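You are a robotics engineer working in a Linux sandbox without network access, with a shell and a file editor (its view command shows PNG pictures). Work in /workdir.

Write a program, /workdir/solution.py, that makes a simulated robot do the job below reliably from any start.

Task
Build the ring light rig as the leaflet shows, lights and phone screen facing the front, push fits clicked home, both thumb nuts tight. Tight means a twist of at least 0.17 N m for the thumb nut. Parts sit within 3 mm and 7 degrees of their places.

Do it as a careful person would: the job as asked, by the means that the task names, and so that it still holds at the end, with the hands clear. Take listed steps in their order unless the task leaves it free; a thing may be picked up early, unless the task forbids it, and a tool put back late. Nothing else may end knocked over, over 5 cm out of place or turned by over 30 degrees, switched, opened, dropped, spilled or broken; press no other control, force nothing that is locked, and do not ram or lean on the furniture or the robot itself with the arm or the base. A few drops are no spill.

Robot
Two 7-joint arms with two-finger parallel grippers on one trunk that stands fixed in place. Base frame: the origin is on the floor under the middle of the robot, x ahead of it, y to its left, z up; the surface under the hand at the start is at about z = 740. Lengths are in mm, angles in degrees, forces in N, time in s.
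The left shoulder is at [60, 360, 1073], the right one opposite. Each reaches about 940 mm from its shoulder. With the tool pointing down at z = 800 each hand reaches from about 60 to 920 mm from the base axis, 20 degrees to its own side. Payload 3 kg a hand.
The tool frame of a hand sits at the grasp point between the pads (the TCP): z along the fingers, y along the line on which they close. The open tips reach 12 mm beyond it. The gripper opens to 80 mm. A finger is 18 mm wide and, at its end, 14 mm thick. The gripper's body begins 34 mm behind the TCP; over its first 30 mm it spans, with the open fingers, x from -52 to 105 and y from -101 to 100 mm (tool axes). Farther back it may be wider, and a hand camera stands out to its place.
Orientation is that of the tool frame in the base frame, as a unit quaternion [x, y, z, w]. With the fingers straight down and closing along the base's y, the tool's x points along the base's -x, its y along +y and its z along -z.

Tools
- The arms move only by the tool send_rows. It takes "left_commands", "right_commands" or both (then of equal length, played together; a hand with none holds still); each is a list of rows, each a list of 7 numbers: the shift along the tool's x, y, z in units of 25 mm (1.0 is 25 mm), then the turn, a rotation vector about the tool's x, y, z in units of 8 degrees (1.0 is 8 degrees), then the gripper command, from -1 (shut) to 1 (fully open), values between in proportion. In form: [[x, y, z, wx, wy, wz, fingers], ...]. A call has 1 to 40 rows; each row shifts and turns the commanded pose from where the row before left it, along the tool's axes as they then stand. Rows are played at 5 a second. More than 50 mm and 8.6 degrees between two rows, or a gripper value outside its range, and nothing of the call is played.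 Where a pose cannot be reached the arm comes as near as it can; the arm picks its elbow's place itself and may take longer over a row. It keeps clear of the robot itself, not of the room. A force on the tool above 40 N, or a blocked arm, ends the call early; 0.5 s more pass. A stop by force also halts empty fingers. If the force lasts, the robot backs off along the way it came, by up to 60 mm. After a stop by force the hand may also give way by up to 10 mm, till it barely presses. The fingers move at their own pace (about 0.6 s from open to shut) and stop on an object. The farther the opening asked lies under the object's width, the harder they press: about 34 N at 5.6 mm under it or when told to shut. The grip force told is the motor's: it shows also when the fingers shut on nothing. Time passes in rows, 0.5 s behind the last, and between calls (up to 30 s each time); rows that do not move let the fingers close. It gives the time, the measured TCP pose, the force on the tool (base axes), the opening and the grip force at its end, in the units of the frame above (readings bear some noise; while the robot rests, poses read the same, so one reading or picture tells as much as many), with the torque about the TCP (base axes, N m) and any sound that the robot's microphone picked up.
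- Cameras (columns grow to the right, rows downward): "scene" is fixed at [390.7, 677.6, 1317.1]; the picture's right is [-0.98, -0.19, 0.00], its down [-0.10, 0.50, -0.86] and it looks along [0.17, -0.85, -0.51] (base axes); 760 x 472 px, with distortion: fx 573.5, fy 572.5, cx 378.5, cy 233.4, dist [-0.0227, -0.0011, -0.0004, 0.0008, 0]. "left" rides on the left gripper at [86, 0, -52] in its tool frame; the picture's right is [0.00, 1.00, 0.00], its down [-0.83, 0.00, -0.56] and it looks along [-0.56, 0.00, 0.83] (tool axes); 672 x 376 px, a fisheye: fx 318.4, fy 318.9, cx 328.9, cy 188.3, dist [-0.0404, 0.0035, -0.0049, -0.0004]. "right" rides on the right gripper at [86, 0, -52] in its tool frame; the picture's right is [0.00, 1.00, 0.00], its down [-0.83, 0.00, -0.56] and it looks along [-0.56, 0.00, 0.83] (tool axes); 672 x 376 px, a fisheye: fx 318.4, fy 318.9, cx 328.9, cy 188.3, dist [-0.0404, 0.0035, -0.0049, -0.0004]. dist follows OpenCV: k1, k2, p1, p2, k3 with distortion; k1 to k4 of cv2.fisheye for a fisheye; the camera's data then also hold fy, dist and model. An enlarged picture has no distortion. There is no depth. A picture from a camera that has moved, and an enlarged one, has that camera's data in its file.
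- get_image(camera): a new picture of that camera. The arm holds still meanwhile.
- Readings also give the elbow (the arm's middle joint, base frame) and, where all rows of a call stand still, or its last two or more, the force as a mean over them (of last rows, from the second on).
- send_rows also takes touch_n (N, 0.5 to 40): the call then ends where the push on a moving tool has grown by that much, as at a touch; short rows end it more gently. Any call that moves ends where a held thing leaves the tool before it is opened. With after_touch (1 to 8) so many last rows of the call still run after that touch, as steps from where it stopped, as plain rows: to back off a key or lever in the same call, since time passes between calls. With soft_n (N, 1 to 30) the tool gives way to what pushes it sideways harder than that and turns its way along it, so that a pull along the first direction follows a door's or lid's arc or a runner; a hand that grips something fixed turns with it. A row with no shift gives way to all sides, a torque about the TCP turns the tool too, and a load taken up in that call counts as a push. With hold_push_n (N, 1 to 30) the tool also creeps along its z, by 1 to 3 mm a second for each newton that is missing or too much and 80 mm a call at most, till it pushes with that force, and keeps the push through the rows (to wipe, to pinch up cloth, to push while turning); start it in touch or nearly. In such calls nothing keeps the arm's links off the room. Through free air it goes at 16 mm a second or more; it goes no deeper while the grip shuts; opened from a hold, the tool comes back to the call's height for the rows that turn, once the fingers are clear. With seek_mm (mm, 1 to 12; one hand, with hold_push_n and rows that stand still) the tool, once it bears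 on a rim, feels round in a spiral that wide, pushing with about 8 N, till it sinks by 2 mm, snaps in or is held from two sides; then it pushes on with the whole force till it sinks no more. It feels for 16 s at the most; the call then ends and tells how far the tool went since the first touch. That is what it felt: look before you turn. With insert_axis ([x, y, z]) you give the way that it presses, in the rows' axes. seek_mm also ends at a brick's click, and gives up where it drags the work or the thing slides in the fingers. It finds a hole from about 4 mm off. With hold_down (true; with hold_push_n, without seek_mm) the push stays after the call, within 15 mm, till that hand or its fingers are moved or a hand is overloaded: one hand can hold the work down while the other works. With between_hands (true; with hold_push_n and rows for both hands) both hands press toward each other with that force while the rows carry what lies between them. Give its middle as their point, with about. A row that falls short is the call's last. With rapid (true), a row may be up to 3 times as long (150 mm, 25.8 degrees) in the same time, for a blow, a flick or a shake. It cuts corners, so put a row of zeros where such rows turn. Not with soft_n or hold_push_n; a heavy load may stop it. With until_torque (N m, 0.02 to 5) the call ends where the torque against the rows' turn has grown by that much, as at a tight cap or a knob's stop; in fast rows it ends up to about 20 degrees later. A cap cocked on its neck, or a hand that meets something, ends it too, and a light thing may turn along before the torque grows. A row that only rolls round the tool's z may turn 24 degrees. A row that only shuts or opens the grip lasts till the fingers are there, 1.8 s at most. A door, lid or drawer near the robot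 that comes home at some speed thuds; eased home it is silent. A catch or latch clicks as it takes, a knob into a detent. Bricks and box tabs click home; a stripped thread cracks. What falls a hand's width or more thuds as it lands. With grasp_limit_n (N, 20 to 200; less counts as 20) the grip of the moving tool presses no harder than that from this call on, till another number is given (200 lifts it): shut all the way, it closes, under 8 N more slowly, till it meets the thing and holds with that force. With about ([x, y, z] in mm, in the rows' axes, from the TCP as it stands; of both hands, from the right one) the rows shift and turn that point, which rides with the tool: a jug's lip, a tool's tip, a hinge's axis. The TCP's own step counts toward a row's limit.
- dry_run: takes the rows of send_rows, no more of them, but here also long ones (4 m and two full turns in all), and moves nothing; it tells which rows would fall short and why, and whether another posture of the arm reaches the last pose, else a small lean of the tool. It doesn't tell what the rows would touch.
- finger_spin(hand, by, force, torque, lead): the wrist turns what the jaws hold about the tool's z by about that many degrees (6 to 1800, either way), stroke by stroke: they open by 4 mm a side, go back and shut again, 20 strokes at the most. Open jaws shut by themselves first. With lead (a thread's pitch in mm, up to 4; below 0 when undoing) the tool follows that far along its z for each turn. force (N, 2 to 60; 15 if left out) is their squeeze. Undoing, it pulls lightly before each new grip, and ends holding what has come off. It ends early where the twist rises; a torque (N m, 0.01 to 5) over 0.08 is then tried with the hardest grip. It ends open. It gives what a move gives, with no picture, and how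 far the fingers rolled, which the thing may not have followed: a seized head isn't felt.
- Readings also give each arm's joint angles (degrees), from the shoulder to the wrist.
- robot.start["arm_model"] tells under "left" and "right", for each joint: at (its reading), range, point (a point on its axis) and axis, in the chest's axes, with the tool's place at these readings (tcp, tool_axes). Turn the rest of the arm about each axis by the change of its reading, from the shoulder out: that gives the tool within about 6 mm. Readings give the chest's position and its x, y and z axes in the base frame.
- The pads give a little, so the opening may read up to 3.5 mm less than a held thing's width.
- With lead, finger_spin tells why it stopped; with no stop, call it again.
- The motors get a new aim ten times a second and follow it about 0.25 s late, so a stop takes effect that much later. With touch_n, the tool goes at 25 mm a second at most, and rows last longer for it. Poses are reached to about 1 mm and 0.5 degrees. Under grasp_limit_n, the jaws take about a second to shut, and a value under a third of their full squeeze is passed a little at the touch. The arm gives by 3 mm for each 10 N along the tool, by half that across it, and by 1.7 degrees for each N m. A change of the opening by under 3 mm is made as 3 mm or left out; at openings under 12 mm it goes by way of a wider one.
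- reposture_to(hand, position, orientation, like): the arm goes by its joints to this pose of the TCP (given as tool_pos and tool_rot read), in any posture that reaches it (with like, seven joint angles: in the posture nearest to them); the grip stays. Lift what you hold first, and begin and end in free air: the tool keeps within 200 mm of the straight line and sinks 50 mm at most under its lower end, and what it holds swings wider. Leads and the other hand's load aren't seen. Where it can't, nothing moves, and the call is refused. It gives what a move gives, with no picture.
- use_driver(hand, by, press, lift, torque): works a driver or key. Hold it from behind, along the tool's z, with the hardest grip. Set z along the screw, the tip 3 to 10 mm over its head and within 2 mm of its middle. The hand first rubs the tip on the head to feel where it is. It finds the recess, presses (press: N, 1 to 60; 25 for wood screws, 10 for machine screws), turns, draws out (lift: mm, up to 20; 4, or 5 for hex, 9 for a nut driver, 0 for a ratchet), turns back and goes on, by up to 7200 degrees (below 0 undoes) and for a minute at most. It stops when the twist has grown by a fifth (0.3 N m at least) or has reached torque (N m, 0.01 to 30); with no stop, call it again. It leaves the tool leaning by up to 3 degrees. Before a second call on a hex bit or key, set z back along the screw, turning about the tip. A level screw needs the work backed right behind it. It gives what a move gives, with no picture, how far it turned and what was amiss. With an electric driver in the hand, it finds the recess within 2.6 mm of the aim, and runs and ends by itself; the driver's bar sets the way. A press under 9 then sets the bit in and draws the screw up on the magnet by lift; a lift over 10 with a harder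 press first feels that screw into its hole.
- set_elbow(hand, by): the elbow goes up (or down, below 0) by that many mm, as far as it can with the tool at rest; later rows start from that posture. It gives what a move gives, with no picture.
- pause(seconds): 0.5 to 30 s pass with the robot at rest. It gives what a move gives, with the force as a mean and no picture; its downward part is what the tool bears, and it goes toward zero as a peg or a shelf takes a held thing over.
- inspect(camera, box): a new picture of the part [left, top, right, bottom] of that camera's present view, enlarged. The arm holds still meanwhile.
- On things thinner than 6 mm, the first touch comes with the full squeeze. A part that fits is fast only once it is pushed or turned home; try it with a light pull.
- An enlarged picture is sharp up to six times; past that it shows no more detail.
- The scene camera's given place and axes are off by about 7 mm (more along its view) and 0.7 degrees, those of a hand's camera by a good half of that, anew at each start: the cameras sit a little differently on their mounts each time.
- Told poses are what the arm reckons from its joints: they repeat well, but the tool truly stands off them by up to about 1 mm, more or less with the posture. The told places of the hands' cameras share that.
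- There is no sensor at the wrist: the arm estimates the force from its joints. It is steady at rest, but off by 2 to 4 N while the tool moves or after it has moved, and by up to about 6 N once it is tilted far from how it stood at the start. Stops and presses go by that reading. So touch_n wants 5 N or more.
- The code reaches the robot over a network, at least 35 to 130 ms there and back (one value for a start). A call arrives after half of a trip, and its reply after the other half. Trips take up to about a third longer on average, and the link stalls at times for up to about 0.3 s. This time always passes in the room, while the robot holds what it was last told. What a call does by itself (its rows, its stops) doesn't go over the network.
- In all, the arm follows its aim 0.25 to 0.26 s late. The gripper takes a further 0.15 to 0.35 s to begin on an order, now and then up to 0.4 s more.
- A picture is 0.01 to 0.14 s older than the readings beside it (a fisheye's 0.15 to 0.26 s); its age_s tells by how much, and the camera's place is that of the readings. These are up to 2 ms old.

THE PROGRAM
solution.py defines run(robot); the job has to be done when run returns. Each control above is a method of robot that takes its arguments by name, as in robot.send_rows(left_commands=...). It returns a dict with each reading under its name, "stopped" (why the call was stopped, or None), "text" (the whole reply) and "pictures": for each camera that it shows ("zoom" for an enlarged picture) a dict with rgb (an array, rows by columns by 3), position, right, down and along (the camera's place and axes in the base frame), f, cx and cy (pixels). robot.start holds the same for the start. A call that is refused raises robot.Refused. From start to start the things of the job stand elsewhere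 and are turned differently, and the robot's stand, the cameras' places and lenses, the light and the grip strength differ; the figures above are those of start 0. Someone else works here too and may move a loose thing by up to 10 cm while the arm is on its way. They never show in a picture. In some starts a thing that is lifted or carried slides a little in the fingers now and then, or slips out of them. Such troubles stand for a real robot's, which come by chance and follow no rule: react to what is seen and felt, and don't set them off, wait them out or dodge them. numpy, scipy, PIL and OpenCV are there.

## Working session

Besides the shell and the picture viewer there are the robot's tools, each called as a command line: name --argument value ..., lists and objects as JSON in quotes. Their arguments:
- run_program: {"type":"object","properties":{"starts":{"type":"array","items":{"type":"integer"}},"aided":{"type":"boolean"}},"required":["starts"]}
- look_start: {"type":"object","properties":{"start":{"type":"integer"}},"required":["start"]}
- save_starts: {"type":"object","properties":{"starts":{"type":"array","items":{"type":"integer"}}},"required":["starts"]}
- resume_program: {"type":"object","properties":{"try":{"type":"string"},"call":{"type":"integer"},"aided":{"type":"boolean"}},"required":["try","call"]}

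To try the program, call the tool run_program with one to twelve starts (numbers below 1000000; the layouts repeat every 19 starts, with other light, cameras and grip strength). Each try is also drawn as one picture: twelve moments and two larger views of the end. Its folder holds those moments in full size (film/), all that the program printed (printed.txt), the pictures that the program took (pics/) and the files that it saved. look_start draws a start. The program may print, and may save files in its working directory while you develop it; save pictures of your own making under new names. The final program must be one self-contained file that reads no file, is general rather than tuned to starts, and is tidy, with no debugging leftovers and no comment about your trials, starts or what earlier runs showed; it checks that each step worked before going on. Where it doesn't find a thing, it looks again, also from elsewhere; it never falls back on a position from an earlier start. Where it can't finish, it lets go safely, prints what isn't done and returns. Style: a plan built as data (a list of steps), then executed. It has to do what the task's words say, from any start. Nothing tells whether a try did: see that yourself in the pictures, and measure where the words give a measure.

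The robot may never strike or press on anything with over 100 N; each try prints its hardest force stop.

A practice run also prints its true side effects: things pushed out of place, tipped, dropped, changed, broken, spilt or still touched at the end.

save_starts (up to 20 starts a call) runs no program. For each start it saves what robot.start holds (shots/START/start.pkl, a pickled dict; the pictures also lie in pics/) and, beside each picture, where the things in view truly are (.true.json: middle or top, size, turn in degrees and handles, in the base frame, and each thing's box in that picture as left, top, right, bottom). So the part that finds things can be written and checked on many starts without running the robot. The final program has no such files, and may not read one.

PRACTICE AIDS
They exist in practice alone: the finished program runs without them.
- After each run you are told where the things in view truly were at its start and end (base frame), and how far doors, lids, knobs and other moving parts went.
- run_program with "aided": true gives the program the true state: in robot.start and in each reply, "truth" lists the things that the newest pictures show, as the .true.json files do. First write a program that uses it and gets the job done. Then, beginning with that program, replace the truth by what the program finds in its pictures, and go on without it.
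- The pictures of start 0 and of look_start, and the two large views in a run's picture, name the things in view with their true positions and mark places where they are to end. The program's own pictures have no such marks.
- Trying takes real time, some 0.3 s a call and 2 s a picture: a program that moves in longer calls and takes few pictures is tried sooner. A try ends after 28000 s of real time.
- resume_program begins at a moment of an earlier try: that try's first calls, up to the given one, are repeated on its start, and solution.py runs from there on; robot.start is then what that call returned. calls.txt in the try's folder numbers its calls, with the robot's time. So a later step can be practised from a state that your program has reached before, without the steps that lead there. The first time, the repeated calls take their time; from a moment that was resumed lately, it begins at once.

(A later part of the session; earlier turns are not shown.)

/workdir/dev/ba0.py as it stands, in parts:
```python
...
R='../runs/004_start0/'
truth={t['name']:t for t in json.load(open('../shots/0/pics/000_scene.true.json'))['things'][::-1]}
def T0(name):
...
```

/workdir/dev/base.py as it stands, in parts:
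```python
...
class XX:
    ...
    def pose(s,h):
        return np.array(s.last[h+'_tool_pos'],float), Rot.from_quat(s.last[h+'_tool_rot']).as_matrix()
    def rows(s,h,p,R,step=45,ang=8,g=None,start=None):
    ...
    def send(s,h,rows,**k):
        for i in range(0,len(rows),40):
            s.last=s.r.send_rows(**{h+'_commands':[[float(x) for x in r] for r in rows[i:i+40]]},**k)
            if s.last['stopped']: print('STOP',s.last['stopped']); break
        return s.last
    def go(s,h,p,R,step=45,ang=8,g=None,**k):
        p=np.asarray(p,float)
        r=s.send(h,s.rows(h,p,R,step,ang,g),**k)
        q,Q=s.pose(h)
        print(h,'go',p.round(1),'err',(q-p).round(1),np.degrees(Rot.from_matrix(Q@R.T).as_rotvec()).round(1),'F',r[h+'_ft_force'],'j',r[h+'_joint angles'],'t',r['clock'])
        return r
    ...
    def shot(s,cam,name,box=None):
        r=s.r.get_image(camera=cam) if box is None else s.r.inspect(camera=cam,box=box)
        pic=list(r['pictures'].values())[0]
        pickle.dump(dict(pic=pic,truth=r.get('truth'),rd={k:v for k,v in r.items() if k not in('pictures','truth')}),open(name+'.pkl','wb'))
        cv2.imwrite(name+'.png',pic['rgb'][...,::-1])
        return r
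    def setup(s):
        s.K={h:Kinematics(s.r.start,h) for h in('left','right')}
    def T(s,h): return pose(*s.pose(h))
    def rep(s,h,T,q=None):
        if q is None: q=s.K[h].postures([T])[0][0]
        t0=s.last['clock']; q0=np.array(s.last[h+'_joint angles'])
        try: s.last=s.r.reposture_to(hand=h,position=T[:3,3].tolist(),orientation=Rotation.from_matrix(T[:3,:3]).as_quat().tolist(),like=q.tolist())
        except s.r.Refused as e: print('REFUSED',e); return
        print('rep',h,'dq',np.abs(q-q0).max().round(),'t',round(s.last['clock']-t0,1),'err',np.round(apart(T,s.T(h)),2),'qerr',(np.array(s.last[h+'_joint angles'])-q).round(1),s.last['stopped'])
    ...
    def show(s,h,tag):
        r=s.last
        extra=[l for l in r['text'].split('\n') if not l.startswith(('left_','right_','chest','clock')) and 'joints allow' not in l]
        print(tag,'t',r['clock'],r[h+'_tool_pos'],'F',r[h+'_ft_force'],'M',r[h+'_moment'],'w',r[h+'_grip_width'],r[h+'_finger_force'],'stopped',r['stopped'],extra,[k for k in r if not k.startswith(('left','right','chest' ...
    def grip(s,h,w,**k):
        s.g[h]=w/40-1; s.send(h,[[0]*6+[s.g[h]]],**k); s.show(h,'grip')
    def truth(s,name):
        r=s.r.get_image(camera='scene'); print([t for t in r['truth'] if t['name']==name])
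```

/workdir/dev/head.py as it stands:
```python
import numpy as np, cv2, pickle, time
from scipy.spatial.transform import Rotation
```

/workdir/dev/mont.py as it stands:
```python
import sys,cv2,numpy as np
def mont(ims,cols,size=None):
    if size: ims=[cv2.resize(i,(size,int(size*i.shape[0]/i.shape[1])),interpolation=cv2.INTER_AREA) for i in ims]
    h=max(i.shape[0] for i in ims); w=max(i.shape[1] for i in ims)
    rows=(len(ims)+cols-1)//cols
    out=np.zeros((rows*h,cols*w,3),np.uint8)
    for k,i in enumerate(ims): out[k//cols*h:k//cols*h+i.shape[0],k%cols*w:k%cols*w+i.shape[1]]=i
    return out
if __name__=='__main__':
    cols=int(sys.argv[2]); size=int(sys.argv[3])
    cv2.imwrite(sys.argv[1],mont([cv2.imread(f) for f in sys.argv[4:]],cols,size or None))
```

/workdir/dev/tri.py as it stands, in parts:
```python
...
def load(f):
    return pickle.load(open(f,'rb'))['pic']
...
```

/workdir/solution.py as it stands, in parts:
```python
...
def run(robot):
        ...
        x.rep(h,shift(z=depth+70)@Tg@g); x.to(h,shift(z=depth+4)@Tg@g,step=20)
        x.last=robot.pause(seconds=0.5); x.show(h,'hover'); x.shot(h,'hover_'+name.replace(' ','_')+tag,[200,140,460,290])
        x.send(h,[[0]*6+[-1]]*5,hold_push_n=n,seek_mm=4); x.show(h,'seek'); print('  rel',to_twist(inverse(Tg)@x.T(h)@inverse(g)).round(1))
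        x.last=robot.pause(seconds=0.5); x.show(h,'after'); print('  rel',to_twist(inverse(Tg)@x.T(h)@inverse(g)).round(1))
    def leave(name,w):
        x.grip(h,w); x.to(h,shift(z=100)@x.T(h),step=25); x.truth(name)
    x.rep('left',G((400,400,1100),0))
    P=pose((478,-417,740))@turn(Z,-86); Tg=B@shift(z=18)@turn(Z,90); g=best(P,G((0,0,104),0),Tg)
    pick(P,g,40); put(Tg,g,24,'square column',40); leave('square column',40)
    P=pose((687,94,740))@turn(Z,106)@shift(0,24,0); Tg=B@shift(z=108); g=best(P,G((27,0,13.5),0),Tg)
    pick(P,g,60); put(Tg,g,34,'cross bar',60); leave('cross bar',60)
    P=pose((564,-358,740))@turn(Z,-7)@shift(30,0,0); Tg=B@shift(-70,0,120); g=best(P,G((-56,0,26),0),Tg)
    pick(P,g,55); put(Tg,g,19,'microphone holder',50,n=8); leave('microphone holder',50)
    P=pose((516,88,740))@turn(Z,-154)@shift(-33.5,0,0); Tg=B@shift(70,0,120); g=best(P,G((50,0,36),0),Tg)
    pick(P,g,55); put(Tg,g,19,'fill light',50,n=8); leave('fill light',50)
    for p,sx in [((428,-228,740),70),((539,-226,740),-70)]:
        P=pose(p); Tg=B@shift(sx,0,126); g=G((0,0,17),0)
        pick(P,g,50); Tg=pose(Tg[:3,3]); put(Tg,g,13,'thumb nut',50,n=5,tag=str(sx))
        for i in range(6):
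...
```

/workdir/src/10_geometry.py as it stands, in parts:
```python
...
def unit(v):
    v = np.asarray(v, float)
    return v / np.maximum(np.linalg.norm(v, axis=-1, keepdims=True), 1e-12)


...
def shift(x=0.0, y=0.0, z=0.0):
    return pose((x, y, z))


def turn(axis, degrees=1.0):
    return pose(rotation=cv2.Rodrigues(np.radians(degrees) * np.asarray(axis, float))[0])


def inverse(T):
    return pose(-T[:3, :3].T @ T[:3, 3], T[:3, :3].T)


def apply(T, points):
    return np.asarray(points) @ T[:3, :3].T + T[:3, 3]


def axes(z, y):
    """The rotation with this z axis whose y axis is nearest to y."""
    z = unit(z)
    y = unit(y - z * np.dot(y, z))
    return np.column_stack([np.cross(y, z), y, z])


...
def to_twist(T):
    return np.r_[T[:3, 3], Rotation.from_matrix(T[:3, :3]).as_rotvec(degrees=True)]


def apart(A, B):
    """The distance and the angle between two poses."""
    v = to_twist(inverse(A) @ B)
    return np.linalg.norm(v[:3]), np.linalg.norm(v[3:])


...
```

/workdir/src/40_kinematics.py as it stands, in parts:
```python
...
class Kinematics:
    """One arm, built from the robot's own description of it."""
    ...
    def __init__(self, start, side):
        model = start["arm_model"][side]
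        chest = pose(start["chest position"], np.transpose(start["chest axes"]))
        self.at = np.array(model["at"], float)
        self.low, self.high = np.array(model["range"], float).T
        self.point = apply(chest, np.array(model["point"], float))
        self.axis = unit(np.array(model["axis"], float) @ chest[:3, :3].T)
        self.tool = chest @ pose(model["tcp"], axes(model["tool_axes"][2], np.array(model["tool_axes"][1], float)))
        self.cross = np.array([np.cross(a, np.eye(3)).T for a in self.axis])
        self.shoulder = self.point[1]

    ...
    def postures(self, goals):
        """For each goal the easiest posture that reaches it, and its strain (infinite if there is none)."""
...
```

View /workdir/dev/m1.png

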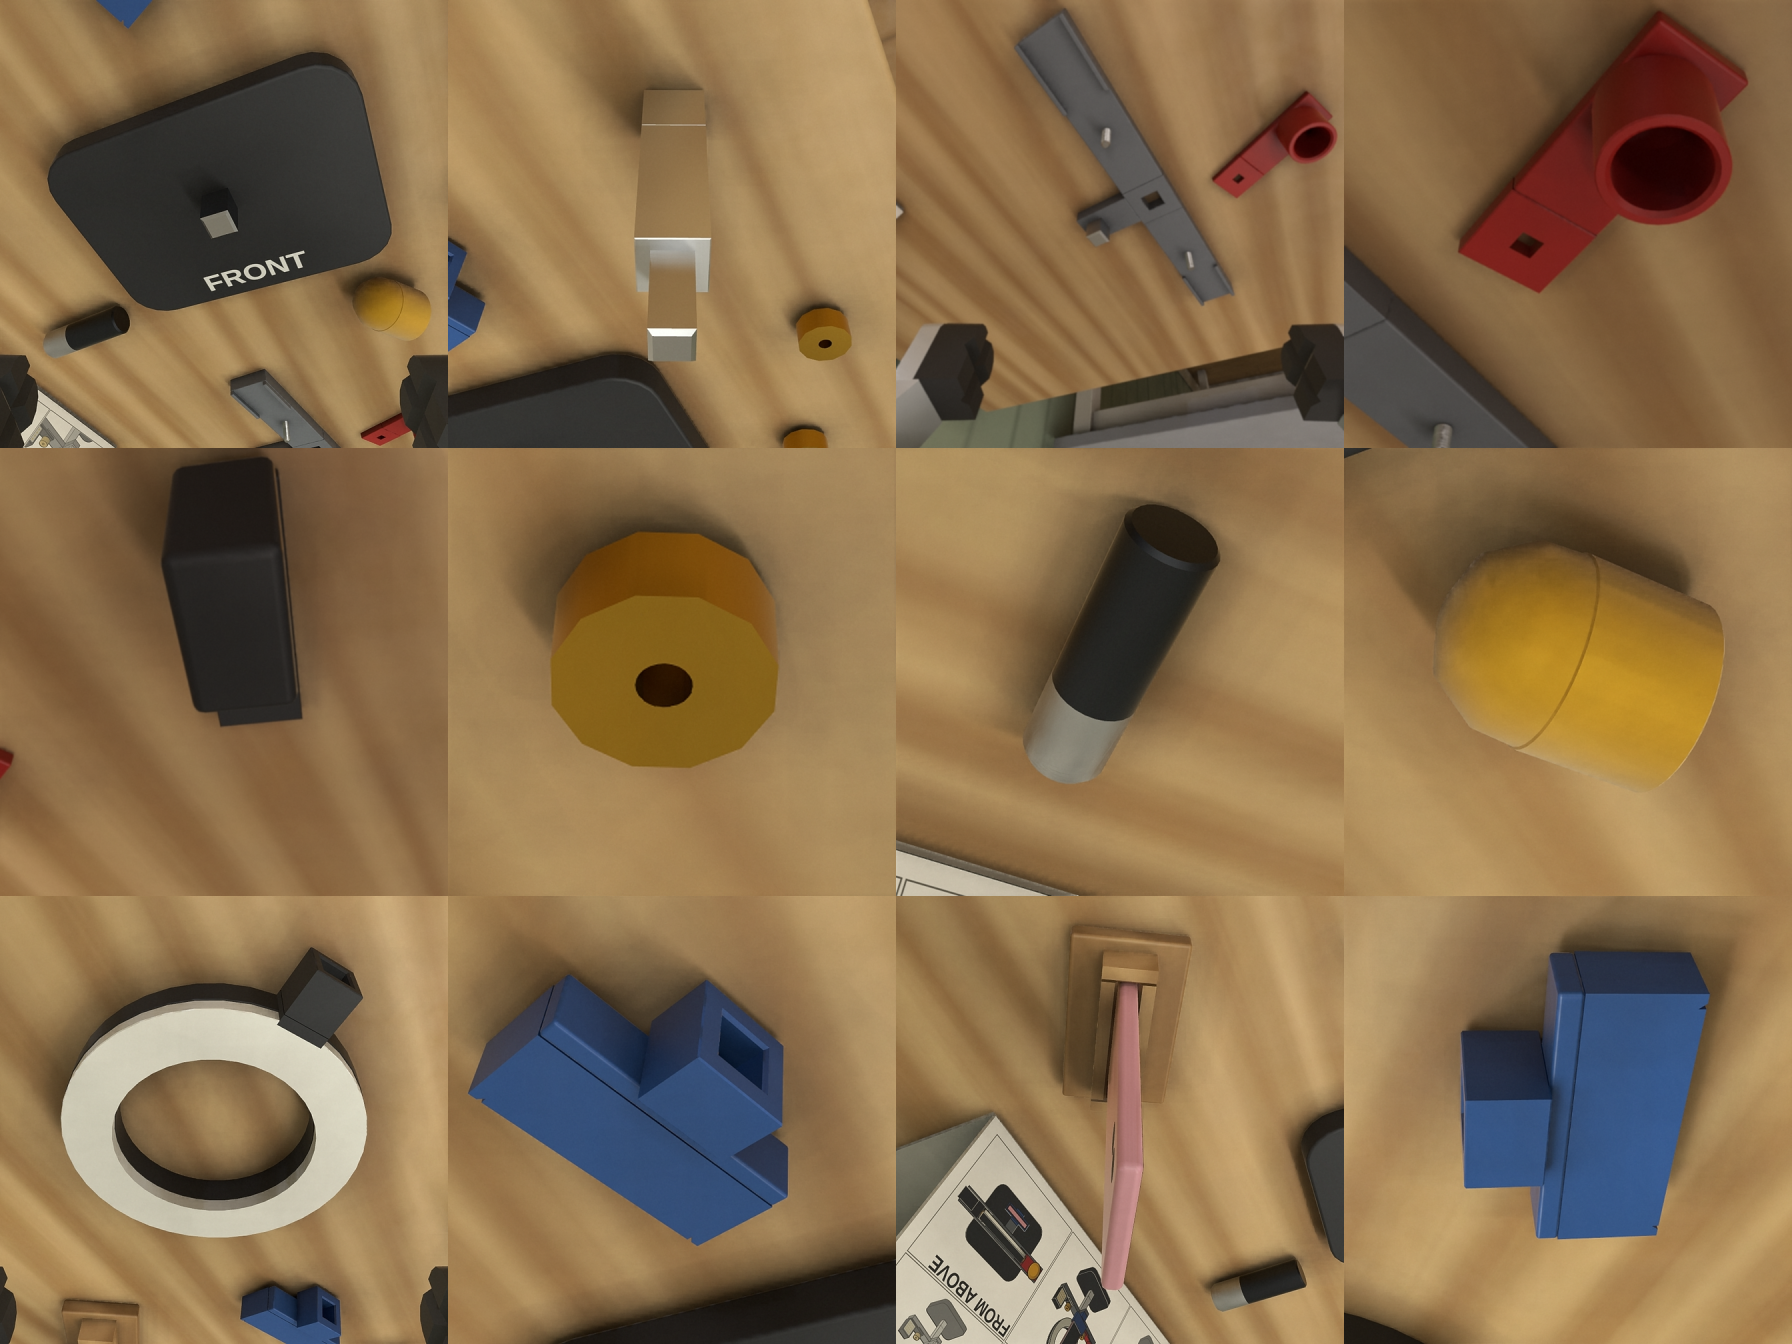

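```bash
cd /workdir && cat > dev/e5.py <<'EOF'
def run(robot):
    x=XX(robot); x.setup()
    def quiet(h,T,step=20,**k):
        r=x.send(h,x.rows(h,T[:3,3],T[:3,:3],step),**k); 
        t=[l for l in r['text'].split('\n') if not l.startswith(('left_','right_','chest','clock')) and 'joints allow' not in l]
        print('  ',h,'err',np.round(apart(T,x.T(h)),1),r[h+'_ft_force'],str(t)[:260])
    c=np.array([520,-60,1050.])
    print('facing')
    L=pose(c,axes(unit([0,-1,0]),X)); R=pose(c,axes(Y,Z))
    for a in (0,180):
        print(x.K['left'].postures([L@turn(Z,a)])[1],x.K['right'].postures([R@turn(Z,a)])[1])
    b=lambda h,T:min([T,T@turn(Z,180)],key=lambda t:x.K[h].postures([t])[1][0])
    L=b('left',L); R=b('right',R)
    x.rep('left',L@shift(z=-200)); x.rep('right',R); quiet('left',L@shift(z=-100))
    x.grip('left',40); x.grip('right',40)
    for d in(60,30,10,0): quiet('left',L@shift(z=-d),touch_n=15)
    x.shot('scene','facing'); quiet('left',L@shift(z=-200),40)
    print('square')
    L=pose(c,axes(unit([0,-1,-1]),X)); R=pose(c,axes(unit([0,1,-1]),X))
    L=pose(c,axes(unit([0,-1,-1]),X)); L=L if L[2,0]>0 else L@turn(Z,180); R=R if R[2,0]>0 else R@turn(Z,180)
    x.rep('right',R); x.rep('left',L@shift(z=-200))
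    for d in(100,70,50,35): quiet('left',L@shift(z=-d),touch_n=15)
    x.shot('scene','square'); quiet('left',L@shift(z=-200),40)
    def G(p,a): return pose(p,axes(-Z,turn(Z,a)[:3,1]))
    x.rep('left',G((400,400,1100),0)); x.rep('right',G((500,-300,1100),0))
    h='right'
    B=pose((674,-246,740))@turn(Z,179)@shift(0,10,0)
    def best(P,g,Tg):
        c=[g,g@turn(Z,180)]
        k=[x.K[h].postures([P@a,Tg@a])[1].sum() for a in c]; return c[int(np.argmin(k))]
    def pick(P,g,w):
        x.rep(h,shift(z=200)@P@g); x.grip(h,w); quiet(h,shift(z=40)@P@g,30); quiet(h,P@g,10,touch_n=12); x.grip(h,0); quiet(h,shift(z=220)@P@g,30)
    def rel(Tg,g): print('  rel',to_twist(inverse(Tg)@x.T(h)@inverse(g)).round(1))
    def put(Tg,g,depth,name):
        x.rep(h,shift(z=depth+70)@Tg@g); quiet(h,shift(z=depth+6)@Tg@g)
        quiet(h,shift(z=-3)@Tg@g,3,touch_n=6); rel(Tg,g)
        for n in (10,18,28):
            x.send(h,[[0]*6+[-1]]*10,hold_push_n=n); x.show(h,'push %d'%n); rel(Tg,g)
    def leave(name,w):
        x.grip(h,w); quiet(h,shift(z=100)@x.T(h),25); x.truth(name)
    P=pose((478,-417,740))@turn(Z,-86); Tg=B@shift(z=20)@turn(Z,90); g=best(P,G((0,0,104),0),Tg)
    pick(P,g,40); put(Tg,g,22,'square column'); leave('square column',40)
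    P=pose((687,94,740))@turn(Z,106)@shift(0,24,0); Tg=B@shift(z=110); g=best(P,G((27,0,13.5),0),Tg)
    pick(P,g,60); put(Tg,g,34,'cross bar'); leave('cross bar',60)
EOF
cat dev/head.py src/10_geometry.py src/40_kinematics.py dev/base.py dev/e5.py > solution.py; cat runs/006_start2/calls.txt | head -5
```

```text
1 1.9 s reposture_to
2 4.9 s reposture_to
3 6.0 s send_rows
4 7.2 s send_rows
5 8.3 s send_rows
```

run_program --starts '[2]' --aided true

```text
start 2: the program ran to its end; ended at 106 s after 51 calls; force stops 0; side effects: none; picture: runs/007_start2/film.png
truly, at the start (base frame, mm): weighted base middle [674.0, -246.0, 761.0], turned 179.0 degrees; cross bar middle [687.0, 94.0, 756.0], turned 106.0 degrees; microphone holder middle [564.0, -358.0, 756.0], turned -7.0 degrees; fill light middle [516.0, 88.0, 766.0], turned -154.0 degrees; pink phone middle [718.0, -420.0, 823.0], turned -66.0 degrees; square column middle [478.0, -417.0, 802.0], turned -86.0 degrees; thumb nut middle [539.0, -226.0, 748.0], turned -50.0 degrees; thumb nut middle [428.0, -228.0, 748.0], turned -82.0 degrees; microphone middle [733.0, -116.0, 751.0], turned -47.0 degrees; foam windshield middle [558.0, -114.0, 758.0], turned 12.0 degrees; ring light middle [603.0, -592.0, 752.0], turned -88.0 degrees; phone cradle middle [425.0, -525.0, 753.0], turned 1.0 degrees; phone rest middle [718.0, -420.0, 755.0], turned -66.0 degrees
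truly, at the end (base frame, mm): weighted base middle [674.0, -246.0, 761.0], turned 179.0 degrees; cross bar middle [674.0, -232.0, 866.0], turned 179.0 degrees; microphone holder middle [564.0, -358.0, 756.0], turned -7.0 degrees; fill light middle [516.0, 88.0, 766.0], turned -154.0 degrees; pink phone middle [718.0, -420.0, 823.0], turned -66.0 degrees; square column middle [674.0, -256.0, 822.0], turned -91.0 degrees; thumb nut middle [539.0, -226.0, 748.0], turned -50.0 degrees; thumb nut middle [428.0, -228.0, 748.0], turned -82.0 degrees; microphone middle [733.0, -116.0, 751.0], turned -47.0 degrees; foam windshield middle [558.0, -114.0, 758.0], turned 12.0 degrees; ring light middle [603.0, -592.0, 752.0], turned -88.0 degrees; phone cradle middle [425.0, -525.0, 753.0], turned 1.0 degrees; phone rest middle [718.0, -420.0, 755.0], turned -66.0 degrees; leaflet middle [946.0, -254.0, 873.0], turned -89.0 degrees
  0.2]
push 10 t 67.0 [674.3, -255.3, 865.0] F [-1.1, -1.3, 10.3] M [-0.28, 0.15, 0.07] w 13.9 37.7 stopped None [] []
  rel [-0.6  0.3  1.  -0.1 -0.1  0.1]
push 18 t 69.6 [675.1, -255.1, 864.7] F [-3.1, -1.3, 18.0] M [-0.29, 0.34, 0.05] w 13.9 37.7 stopped None [] []
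  rel [-0.6  1.   0.7 -0.2 -0.2  0.1]
push 28 t 72.1 [674.2, -256.3, 863.2] F [-11.9, -4.4, 28.5] M [-0.3, 0.33, -0.09] w 13.9 38.5 stopped None ['heard: snap'] ['heard']
  rel [ 0.3  1.  -0.8  0.3  0.   0. ]
grip t 74.1 [674.0, -256.4, 863.2] F [0.9, 1.1, 0.8] M [-0.24, 0.29, 0.06] w 40.0 0.0 stopped None [] []
   right err [13.1  0.5] [-0.4, -0.2, -0.9] []
[{'name': 'square column', 'centre': [674.0, -256.0, 822.0], 'size': [24.0, 24.0, 124.0], 'yaw': -91.0, 'tilt': 0, 'foot_top_z': [760.0, 884.0]}]
rep right dq 44.0 t 2.3 err [0.69 0.15] qerr [ 0.1  0.2 -0.2 -0.3  0.1  0.2 -0.1] None
grip t 78.8 [656.5, 113.8, 953.5] F [1.6, -0.7, 0.3] M [0.27, 0.02, 0.01] w 60.0 0.2 stopped None [] []
   right err [0.9 0.1] [0.6, -0.4, -0.2] []
   right err [0.7 0.2] [-0.6, -0.5, 0.3] []
grip t 84.4 [656.5, 113.1, 752.7] F [-1.3, -1.2, 1.2] M [-0.26, -0.24, -0.12] w 35.7 37.6 stopped None [] []
   right err [0.8 0.3] [-1.1, 0.3, -2.7] []
rep right dq 102.0 t 3.1 err [0.49 0.28] qerr [-1.6  0.   1.7  0.  -0.6 -0.   0.8] None
   right err [0.5 0.3] [-0.6, 0.7, -0.4] []
STOP stopped in row 15 (right hand): the force on the tool changed by as much as was asked; the commanded pose now lies on the row's line, as far along as the tool got
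   right err [6.2 0.2] [-1.1, -0.6, 0.4] ["stopped in row 15 (right hand): the force on the tool changed by as much as was asked; the commanded pose now lies on the row's line, as far along as the tool got"]
  rel [-0.4  0.2  3.3 -0.1  0.1  0.1]
push 10 t 97.1 [646.9, -255.7, 865.8] F [-2.0, -2.1, 8.4] M [-0.04, -0.41, 0.13] w 35.5 37.6 stopped None [] []
  rel [-0.3  0.2  2.7 -0.1  0.9 -0. ]
push 18 t 99.6 [647.1, -255.7, 865.0] F [-8.0, -1.8, 16.1] M [-0.05, -0.3, 0.24] w 35.5 37.8 stopped None [] []
  rel [-0.4  0.2  1.7 -0.1  0.5 -0. ]
push 28 t 102.2 [646.9, -255.3, 863.6] F [-9.0, -1.5, 27.1] M [-0.07, -0.32, 0.24] w 35.5 37.6 stopped None [] []
  rel [-0.3 -0.3  0.5 -0.1  0.8  0.1]
grip t 104.6 [646.8, -255.7, 863.5] F [-0.7, 0.2, 0.6] M [0.0, -0.05, 0.13] w 59.5 0.2 stopped None [] []
   right err [13.5  1.1] [-0.7, 0.0, -2.6] []
[{'name': 'cross bar', 'centre': [674.0, -232.0, 866.0], 'size': [290.0, 84.0, 31.0], 'yaw': 179.0, 'tilt': 0, 'foot_top_z': [850.0, 881.0]}]
```

```bash
cd /workdir; head -40 runs/007_start2/printed.txt | cut -c1-330; python3 dev/mont.py dev/m1.png 2 0 runs/007_start2/facing.png runs/007_start2/square.png
```

```text
facing
[0.74282118] [0.59649071]
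[0.74852649] [2.74035479]
rep left dq 178.0 t 5.0 err [0.46 0.  ] qerr [ 0.5 -0.2 -0.5  0.1  0.1 -0.2  0.1] None
rep right dq 99.0 t 3.1 err [0.67 0.11] qerr [-1.2 -0.   1.2  0.  -0.1 -0.  -0.1] None
   left err [0.9 0. ] [1.4, 3.3, -3.1] []
grip t 10.8 [519.7, 39.8, 1049.3] F [1.5, 3.3, -3.1] M [-0.34, -0.02, -0.2] w 40.0 0.0 stopped None [] []
grip t 12.1 [519.8, -59.8, 1050.2] F [-1.8, -3.4, -0.9] M [-0.24, -0.22, -0.45] w 40.0 0.2 stopped None [] []
   left err [0.5 0. ] [1.4, 3.9, -1.8] []
   left err [0.4 0.1] [1.8, 2.6, -1.8] []
   left err [0.4 0.2] [2.8, 2.5, -1.8] []
   left err [1.1 0. ] [1.8, 2.5, -2.6] []
   left err [1.8 0.2] [1.8, 2.2, -1.6] []
square
rep right dq 126.0 t 3.7 err [0.51 0.28] qerr [-7.8 -0.2  7.8 -0.   0.1  0.2  0.1] None
rep left dq 231.0 t 6.2 err [0.34 0.21] qerr [-3.3  0.   2.9 -0.2  0.6  0.7 -0.4] None
   left err [0.6 0.3] [0.1, 0.2, 1.5] []
   left err [0.5 0.4] [0.3, 1.3, -0.7] []
   left err [1.2 0.2] [1.1, 2.2, 0.1] []
   left err [0.9 0.4] [-0.3, 1.6, 1.0] []
   left err [0.9 0.1] [0.2, -0.1, -1.7] []
rep left dq 94.0 t 3.0 err [0.24 0.23] qerr [ 0.3 -0.  -0.3 -0.  -0.4  0.   0.3] None
rep right dq 66.0 t 2.2 err [0.6  0.16] qerr [-0.9 -0.1  0.8  0.1  0.3 -0.1 -0.2] None
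rep right dq 107.0 t 3.3 err [0.54 0.28] qerr [ 2.3 -0.  -2.   0.  -1.1  0.   1. ] None
grip t 49.7 [477.6, -416.8, 1043.7] F [-0.6, 1.8, -0.4] M [-0.15, 0.15, -0.08] w 40.0 0.0 stopped None [] []
   right err [0.7 0.4] [-1.3, 1.6, -0.6] []
   right err [0.9 0.4] [-0.8, 1.3, 1.3] []
grip t 54.7 [478.8, -417.1, 844.0] F [-0.2, 1.1, 1.6] M [0.06, -0.13, 0.02] w 13.9 38.4 stopped None [] []
   right err [1.  0.3] [0.1, -2.1, -0.2] []
rep right dq 41.0 t 2.6 err [0.73 0.41] qerr [-1.2 -0.2  1.3  0.2 -0.7 -0.4  0.2] None
   right err [0.7 0.4] [-0.1, -0.7, -0.8] []
STOP stopped in row 11 (right hand): the force on the tool changed by as much as was asked; the commanded pose now lies on the row's line, as far along as the tool got
   right err [4.  0.2] [-0.2, 0.0, 1.1] ["stopped in row 11 (right hand): the force on the tool changed by as much as was asked; the commanded pose now lies on the row's line, as far along as the tool got"]
  rel [-0.3 -0.4  1.  -0.2 -0.   0.2]
push 10 t 67.0 [674.3, -255.3, 865.0] F [-1.1, -1.3, 10.3] M [-0.28, 0.15, 0.07] w 13.9 37.7 stopped None [] []
  rel [-0.6  0.3  1.  -0.1 -0.1  0.1]
push 18 t 69.6 [675.1, -255.1, 864.7] F [-3.1, -1.3, 18.0] M [-0.29, 0.34, 0.05] w 13.9 37.7 stopped None [] []
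  rel [-0.6  1.   0.7 -0.2 -0.2  0.1]
push 28 t 72.1 [674.2, -256.3, 863.2] F [-11.9, -4.4, 28.5] M [-0.3, 0.33, -0.09] w 13.9 38.5 stopped None ['heard: snap'] ['heard']
  rel [ 0.3  1.  -0.8  0.3  0.   0. ]
```

View /workdir/dev/m1.png

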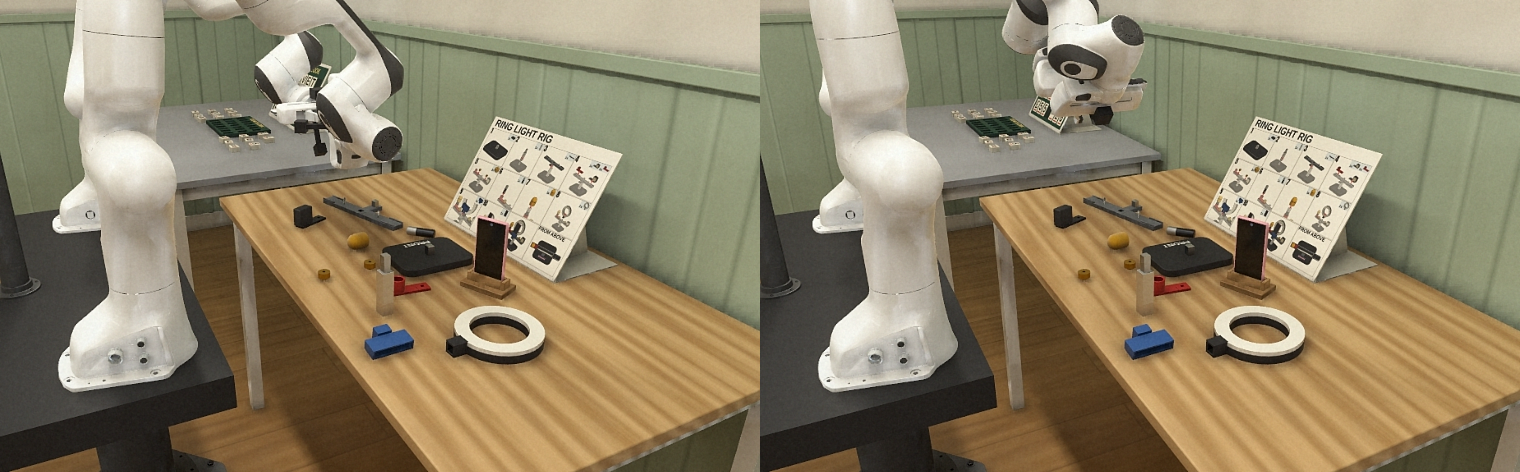

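```bash
cd /workdir && grep -n -A3 -E "^after" runs/006_start2/printed.txt | cut -c1-230 | head -12; tail -22 runs/007_start2/calls.txt | head -12; python3 - <<'EOF'
import pickle,json
for s in range(19):
    t=json.load(open(f'shots/{s}/pics/000_scene.true.json'))['things']
    b=[x for x in t if x['name']=='weighted base'][0]
    print(s,b['centre'][:2],b['yaw'],end=' | ')
EOF
```

```text
14:after t 37.2 [674.9, -255.5, 863.6] F [-3.3, 3.4, 7.3] M [0.29, 0.08, -0.01] w 13.9 38.3 stopped None [] []
15-  rel [-1.2  0.6  1.6 -0.2  0.4 -0.3]
16-grip t 38.7 [674.7, -255.5, 863.6] F [-1.7, 1.7, 1.1] M [0.04, -0.09, -0.04] w 40.0 0.0 stopped None [] []
17-right go [ 674.7 -255.5  963.6] err [-0.1 -1.3 -3.9] [-0.2 -0.4  1. ] F [-0.2, -0.3, -0.8] j [4.8, 19.6, 5.0, 109.3, -2.0, 50.9, -78.9] t 40.1
--
31:after t 74.9 [644.2, -255.3, 863.8] F [0.5, -0.2, 6.4] M [0.24, -0.4, 0.13] w 35.9 37.8 stopped None [] []
32-  rel [ 2.3  0.   3.  -0.2  1.4 -0.6]
33-grip t 76.3 [644.4, -255.3, 864.0] F [-1.1, -1.0, -0.1] M [0.07, -0.07, 0.13] w 59.8 0.1 stopped None [] []
34-right go [ 644.4 -255.3  964. ] err [-0.6  0.3 -5.8] [0. 1. 0.] F [1.6, 0.8, -0.5] j [0.5, 15.2, 10.0, 116.5, -3.4, 48.4, -165.9] t 77.6
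--
51:after t 107.2 [802.7, -259.3, 851.8] F [3.5, 0.5, 2.9] M [0.18, 0.14, 0.05] w 0.0 29.2 stopped None ['stops so far: 2, the hardest at 71 N'] ['stops so far']
52-  rel [ -3.1   1.1 -34.5   0.2   0.3  -0. ]
30 64.5 s send_rows
31 67.0 s send_rows
32 69.6 s send_rows
33 72.1 s send_rows
34 74.1 s send_rows
35 75.4 s send_rows
36 75.5 s get_image
37 77.7 s reposture_to
38 78.8 s send_rows
39 80.5 s send_rows
40 82.7 s send_rows
41 84.4 s send_rows
0 [657.0, -228.0] 176.0 | 1 [706.0, -244.0] 64.0 | 2 [674.0, -246.0] 179.0 | 3 [750.0, -257.0] -74.0 | 4 [790.0, -125.0] -53.0 | 5 [627.0, -161.0] -96.0 | 6 [511.0, -158.0] 79.0 | 7 [675.0, -222.0] -12.0 | 8 [736.0, -107.0] 4.0 | 9 [721.0, -195.0] 142.0 | 10 [677.0, -278.0] -90.0 | 11 [819.0, -212.0] 114.0 | 12 [516.0, -74.0] -9.0 | 13 [679.0, -259.0] -104.0 | 14 [554.0, -403.0] -91.0 | 15 [817.0, -116.0] 97.0 | 16 [754.0, -78.0] -84.0 | 17 [545.0, -118.0] 86.0 | 18 [550.0, -153.0] -164.0 | 
```

```bash
cd /workdir && python3 - <<'EOF'
import pickle,json
s=pickle.load(open('shots/2/start.pkl','rb'))
open('dev/armlit.py','w').write('ARM='+repr({k:s[k] for k in('arm_model','chest position','chest axes')})+'\n')
t=json.load(open('shots/0/pics/000_scene.true.json'))['things']
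print([(x['name'],x['size']) for x in t][8:])
for n in range(19):
    t=json.load(open(f'shots/{n}/pics/000_scene.true.json'))['things']
    print([(x['centre'][:2],x['yaw']) for x in t if x['name']=='leaflet'],end='')
EOF
cat > dev/e6.py <<'EOF'
def run(robot):
    x=XX(robot); x.K={h:Kinematics(ARM,h) for h in('left','right')}
    print(list(robot.start)[:40])
    h='right'
    def quiet(h,T,step=20,**k):
        r=x.send(h,x.rows(h,T[:3,3],T[:3,:3],step),**k); 
        t=[l for l in r['text'].split('\n') if not l.startswith(('left_','right_','chest','clock','stopped in')) and 'joints allow' not in l]
        print('  ',h,'err',np.round(apart(T,x.T(h)),1),r[h+'_ft_force'],str(t)[:260])
    def G(p,a): return pose(p,axes(-Z,turn(Z,a)[:3,1]))
    B=pose((674,-246,740))@turn(Z,179)@shift(0,10,0)
    def best(P,g,Tg):
        c=[g,g@turn(Z,180)]
        k=[x.K[h].postures([P@a,Tg@a])[1].sum() for a in c]; return c[int(np.argmin(k))]
    def pick(P,g,w):
        x.rep(h,shift(z=220)@P@g); x.grip(h,w); quiet(h,shift(z=40)@P@g,30); quiet(h,P@g,10,touch_n=12); x.grip(h,0); quiet(h,shift(z=220)@P@g,30)
    def rel(Tg,g): print('  rel',to_twist(inverse(Tg)@x.T(h)@inverse(g)).round(1))
    Tg=B@shift(z=122+12); g=best(Tg,G((0,0,0),90),Tg)
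    x.rep(h,shift(z=70)@Tg@g); x.grip(h,22); quiet(h,shift(z=8)@Tg@g,10,touch_n=8)
    for n in(8,15,25,33):
        quiet(h,shift(z=-15)@Tg@g,1.5,touch_n=n); rel(Tg,g)
    quiet(h,shift(z=100)@Tg@g); x.truth('cross bar')
    P=pose((516,88,740))@turn(Z,-154)@shift(-33.5,0,0); Tg=B@shift(70,0,122); g=best(P,G((50,0,36),0),Tg)
    pick(P,g,55); x.rep(h,shift(z=80)@Tg@g); quiet(h,shift(z=23)@Tg@g); quiet(h,shift(z=23)@Tg@g); rel(Tg,g); x.shot(h,'fill_hover'); x.shot('scene','fill_hover_scene')
    quiet(h,shift(z=-3)@Tg@g,2,touch_n=6); rel(Tg,g)
    x.grip(h,45); quiet(h,shift(z=100)@Tg@g); x.truth('fill light')
    P=pose((428,-228,740)); Tg=pose(apply(B,(70,0,128))); g=G((0,0,14.5),180)
    pick(P,g,50); x.rep(h,shift(z=80)@Tg@g); quiet(h,shift(z=17)@Tg@g); quiet(h,shift(z=17)@Tg@g); rel(Tg,g); x.shot(h,'nut_hover',[230,130,430,300]); x.shot('scene','nut_hover_scene')
    quiet(h,shift(z=0)@Tg@g,1,touch_n=6); rel(Tg,g); x.truth('thumb nut')
    for i in range(3):
        x.last=robot.finger_spin(hand=h,by=720,lead=1.0,torque=0.25); x.show(h,'spin'); rel(Tg,g); x.truth('thumb nut')
        if 'twist' in x.last['text']: break
EOF
cat dev/head.py dev/armlit.py src/10_geometry.py src/40_kinematics.py dev/base.py dev/e6.py > solution.py; tail -3 runs/007_start2/calls.txt
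```

```text
[('microphone', [22.0, 22.0, 71.0]), ('foam windshield', [37.0, 37.0, 46.0]), ('ring light', [157.0, 24.0, 184.0]), ('phone cradle', [79.0, 28.0, 54.0])]
[][][][([1008.0, -273.0], -101.0)][][([921.0, -261.0], -86.0)][][([924.0, -233.0], -90.0)][][][][][([854.0, -83.0], -89.0)][][][][][([918.0, -149.0], -95.0)][([848.0, -237.0], -104.0)]49 104.6 s send_rows
50 105.9 s send_rows
51 106.0 s get_image
```

resume_program --try "007_start2" --call 50 --aided true

```text
start 2: the program ran to its end; ended at 174 s after 43 calls; force stops 0; side effects: rl bar is still touched; picture: runs/008_start2/film.png
truly, at the start (base frame, mm): weighted base middle [674.0, -246.0, 761.0], turned 179.0 degrees; cross bar middle [687.0, 94.0, 756.0], turned 106.0 degrees; microphone holder middle [564.0, -358.0, 756.0], turned -7.0 degrees; fill light middle [516.0, 88.0, 766.0], turned -154.0 degrees; pink phone middle [718.0, -420.0, 823.0], turned -66.0 degrees; square column middle [478.0, -417.0, 802.0], turned -86.0 degrees; thumb nut middle [539.0, -226.0, 748.0], turned -50.0 degrees; thumb nut middle [428.0, -228.0, 748.0], turned -82.0 degrees; microphone middle [733.0, -116.0, 751.0], turned -47.0 degrees; foam windshield middle [558.0, -114.0, 758.0], turned 12.0 degrees; ring light middle [603.0, -592.0, 752.0], turned -88.0 degrees; phone cradle middle [425.0, -525.0, 753.0], turned 1.0 degrees; phone rest middle [718.0, -420.0, 755.0], turned -66.0 degrees
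truly, at the end (base frame, mm): weighted base middle [674.0, -246.0, 761.0], turned 179.0 degrees; cross bar middle [674.0, -232.0, 866.0], turned 179.0 degrees; microphone holder middle [564.0, -358.0, 756.0], turned -7.0 degrees; fill light middle [592.0, 40.0, 754.0], turned -169.0 degrees; pink phone middle [718.0, -420.0, 823.0], turned -66.0 degrees; square column middle [674.0, -256.0, 822.0], turned -91.0 degrees; thumb nut middle [539.0, -226.0, 748.0], turned -50.0 degrees; thumb nut middle [428.0, -228.0, 748.0], turned -82.0 degrees; microphone middle [733.0, -116.0, 751.0], turned -47.0 degrees; foam windshield middle [558.0, -114.0, 758.0], turned 12.0 degrees; ring light middle [603.0, -592.0, 752.0], turned -88.0 degrees; phone cradle middle [425.0, -525.0, 753.0], turned 1.0 degrees; phone rest middle [718.0, -420.0, 755.0], turned -66.0 degrees; leaflet middle [946.0, -254.0, 873.0], turned -89.0 degrees
opped None [] []
   right err [3.9 0.8] [2.3, -0.5, -1.9] []
rep right dq 29.0 t 1.6 err [0.42 0.26] qerr [ 1.  -0.  -1.  -0.1 -0.   0.1 -0. ] None
   right err [0.4 0.3] [-0.1, 1.7, 1.0] []
   right err [0.6 0.3] [-1.1, 2.7, -0.6] []
  rel [-0.4  0.1 16.5  0.   0.2 -0.2]
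STOP stopped in row 11 (right hand): the force on the tool changed by as much as was asked; the commanded pose now lies on the row's line, as far along as the tool got
   right err [7.8 0.3] [0.0, 0.2, 0.5] []
  rel [-0.5 -0.   7.8  0.   0.2 -0.2]
[{'name': 'thumb nut', 'centre': [539.0, -226.0, 748.0], 'size': [25.0, 25.0, 16.0], 'yaw': -50.0, 'tilt': 0, 'foot_top_z': [740.0, 756.0]}, {'name': 'thumb nut', 'centre': [428.0, -228.0, 748.0], 'size': [25.0, 25.0, 16.0], 'yaw': -82.0, 'tilt': 0, 'foot_top_z': [740.0, 756.0]}]
spin t 169.4 [603.4, -254.7, 890.3] F [0.1, 0.2, 0.4] M [-0.14, 0.13, 0.03] w 0.0 26.9 stopped the jaws are shut, and hold nothing ['fingers rolled: 0.0', 'strokes: 0', 'stopped: the jaws are shut, and hold nothing'] ['fingers rolled', 'strokes']
  rel [-0.5  0.1  7.8  0.   0.2 -0.2]
[{'name': 'thumb nut', 'centre': [539.0, -226.0, 748.0], 'size': [25.0, 25.0, 16.0], 'yaw': -50.0, 'tilt': 0, 'foot_top_z': [740.0, 756.0]}, {'name': 'thumb nut', 'centre': [428.0, -228.0, 748.0], 'size': [25.0, 25.0, 16.0], 'yaw': -82.0, 'tilt': 0, 'foot_top_z': [740.0, 756.0]}]
spin t 171.5 [603.4, -254.7, 890.3] F [0.0, 0.3, 0.4] M [-0.13, 0.14, 0.04] w 0.0 26.6 stopped the jaws are shut, and hold nothing ['fingers rolled: 0.0', 'strokes: 0', 'stopped: the jaws are shut, and hold nothing'] ['fingers rolled', 'strokes']
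  rel [-0.5  0.1  7.8  0.   0.2 -0.2]
[{'name': 'thumb nut', 'centre': [539.0, -226.0, 748.0], 'size': [25.0, 25.0, 16.0], 'yaw': -50.0, 'tilt': 0, 'foot_top_z': [740.0, 756.0]}, {'name': 'thumb nut', 'centre': [428.0, -228.0, 748.0], 'size': [25.0, 25.0, 16.0], 'yaw': -82.0, 'tilt': 0, 'foot_top_z': [740.0, 756.0]}]
spin t 173.7 [603.4, -254.7, 890.3] F [0.1, 0.2, 0.5] M [-0.13, 0.14, 0.04] w 0.0 27.1 stopped the jaws are shut, and hold nothing ['fingers rolled: 0.0', 'strokes: 0', 'stopped: the jaws are shut, and hold nothing'] ['fingers rolled', 'strokes']
  rel [-0.5  0.1  7.8  0.   0.2 -0.2]
[{'name': 'thumb nut', 'centre': [539.0, -226.0, 748.0], 'size': [25.0, 25.0, 16.0], 'yaw': -50.0, 'tilt': 0, 'foot_top_z': [740.0, 756.0]}, {'name': 'thumb nut', 'centre': [428.0, -228.0, 748.0], 'size': [25.0, 25.0, 16.0], 'yaw': -82.0, 'tilt': 0, 'foot_top_z': [740.0, 756.0]}]
```

```bash
cd /workdir && grep -v "^\[{'name': 'thumb" runs/008_start2/printed.txt | sed 's/the force on the tool changed.*//' | head -48 | cut -c1-260
```

```text
['stopped', 'text', 'clock', 'left_tool_pos', 'left_tool_rot', 'left_ft_force', 'left_moment', 'left_grip_width', 'left_finger_force', 'left_joint angles', 'left_elbow', 'right_tool_pos', 'right_tool_rot', 'right_ft_force', 'right_moment', 'right_grip_width', 
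rep right dq 88.0 t 2.9 err [0.39 0.26] qerr [-0.5 -0.   0.4 -0.   0.2  0.2 -0.1] None
grip t 109.9 [673.6, -255.6, 944.1] F [-0.1, -0.9, 0.8] M [0.22, 0.12, 0.08] w 21.6 0.1 stopped None [] []
   right err [0.8 0.2] [0.9, -0.8, 0.3] []
STOP stopped in row 10 (right hand): 
   right err [15.1  0.3] [-1.2, 0.0, 1.1] []
  rel [-0.4  0.8  0.1  0.3  0.   0. ]
STOP stopped in row 7 (right hand): 
   right err [15.1  0.2] [-0.4, -0.5, 0.4] []
  rel [-0.7  0.6  0.1  0.2  0.   0.1]
STOP stopped in row 11 (right hand): 
   right err [15.   0.2] [0.7, -1.2, 0.2] []
  rel [-0.5  0.8  0.  -0.   0.2 -0.1]
   right err [15.   0.1] [-9.1, -4.4, 30.1] []
  rel [-0.9  0.7  0.   0.   0.  -0.1]
   right err [15.3  0.2] [-1.2, 0.7, -0.8] []
[{'name': 'cross bar', 'centre': [674.0, -232.0, 866.0], 'size': [290.0, 84.0, 31.0], 'yaw': 179.0, 'tilt': 0, 'foot_top_z': [850.0, 881.0]}]
rep right dq 99.0 t 3.2 err [0.41 0.34] qerr [-1.1  0.2  1.2 -0.2 -0.4  0.4  0.2] None
grip t 129.3 [501.1, 80.6, 996.3] F [0.5, -0.8, 0.7] M [0.19, 0.03, 0.11] w 54.6 0.1 stopped None [] []
   right err [1.1 0.3] [0.7, -1.6, -0.6] []
   right err [0.9 0.3] [0.5, -0.3, 1.1] []
grip t 135.1 [502.3, 80.1, 775.9] F [0.1, 1.3, 0.1] M [-0.24, -0.03, 0.09] w 25.9 38.1 stopped None [] []
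STOP stopped in row 6 (right hand): the held thing left the tool; the commanded pose is now the measured one
   right err [80.6  0.1] [-1.5, -1.9, -0.4] []
rep right dq 29.0 t 2.3 err [1.71 0.4 ] qerr [ 8.5  0.  -8.3 -0.1  0.3  0.1 -0.3] None
   right err [2.  0.3] [-0.3, -1.2, 1.1] []
   right err [0.5 0.3] [0.5, -1.5, 0.7] []
  rel [ 0.4  0.5 23.   0.2  0.1 -0.1]
   right err [0.7 0.5] [-1.3, -1.1, 0.7] []
  rel [ 0.9 -0.1 -3.  -0.3 -0.3 -0.1]
grip t 146.0 [553.0, -254.0, 895.1] F [-1.5, -1.1, 0.9] M [0.04, -0.12, 0.19] w 45.1 0.1 stopped None [] []
   right err [0.8 0.4] [-0.2, -1.0, 1.4] []
[{'name': 'fill light', 'centre': [592.0, 40.0, 754.0], 'size': [95.0, 28.0, 52.0], 'yaw': -169.0, 'tilt': 91, 'foot_top_z': [739.0, 768.0]}]
rep right dq 174.0 t 4.8 err [0.68 0.34] qerr [ 1.5 -0.3 -1.6  0.2 -0.7 -0.2  0.6] None
grip t 153.8 [427.7, -228.2, 975.0] F [0.9, -1.0, -1.4] M [0.19, 0.09, 0.13] w 50.2 0.0 stopped None [] []
   right err [1.7 1.3] [-3.3, -0.4, 6.7] []
STOP stopped in row 2 (right hand): 
   right err [34.8  3.6] [-7.8, -0.9, 1.5] []
grip t 158.5 [426.6, -228.4, 789.2] F [-7.1, 0.3, 2.9] M [0.0, -0.8, -0.06] w 0.0 27.1 stopped None [] []
   right err [3.9 0.8] [2.3, -0.5, -1.9] []
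rep right dq 29.0 t 1.6 err [0.42 0.26] qerr [ 1.  -0.  -1.  -0.1 -0.   0.1 -0. ] None
   right err [0.4 0.3] [-0.1, 1.7, 1.0] []
   right err [0.6 0.3] [-1.1, 2.7, -0.6] []
  rel [-0.4  0.1 16.5  0.   0.2 -0.2]
STOP stopped in row 11 (right hand): 
   right err [7.8 0.3] [0.0, 0.2, 0.5] []
  rel [-0.5 -0.   7.8  0.   0.2 -0.2]
spin t 169.4 [603.4, -254.7, 890.3] F [0.1, 0.2, 0.4] M [-0.14, 0.13, 0.03] w 0.0 26.9 stopped the jaws are shut, and hold nothing ['fingers rolled: 0.0', 'strokes: 0', 'stopped: the jaws are shut, and hold nothing'] ['fingers rolled', 'strokes']
```

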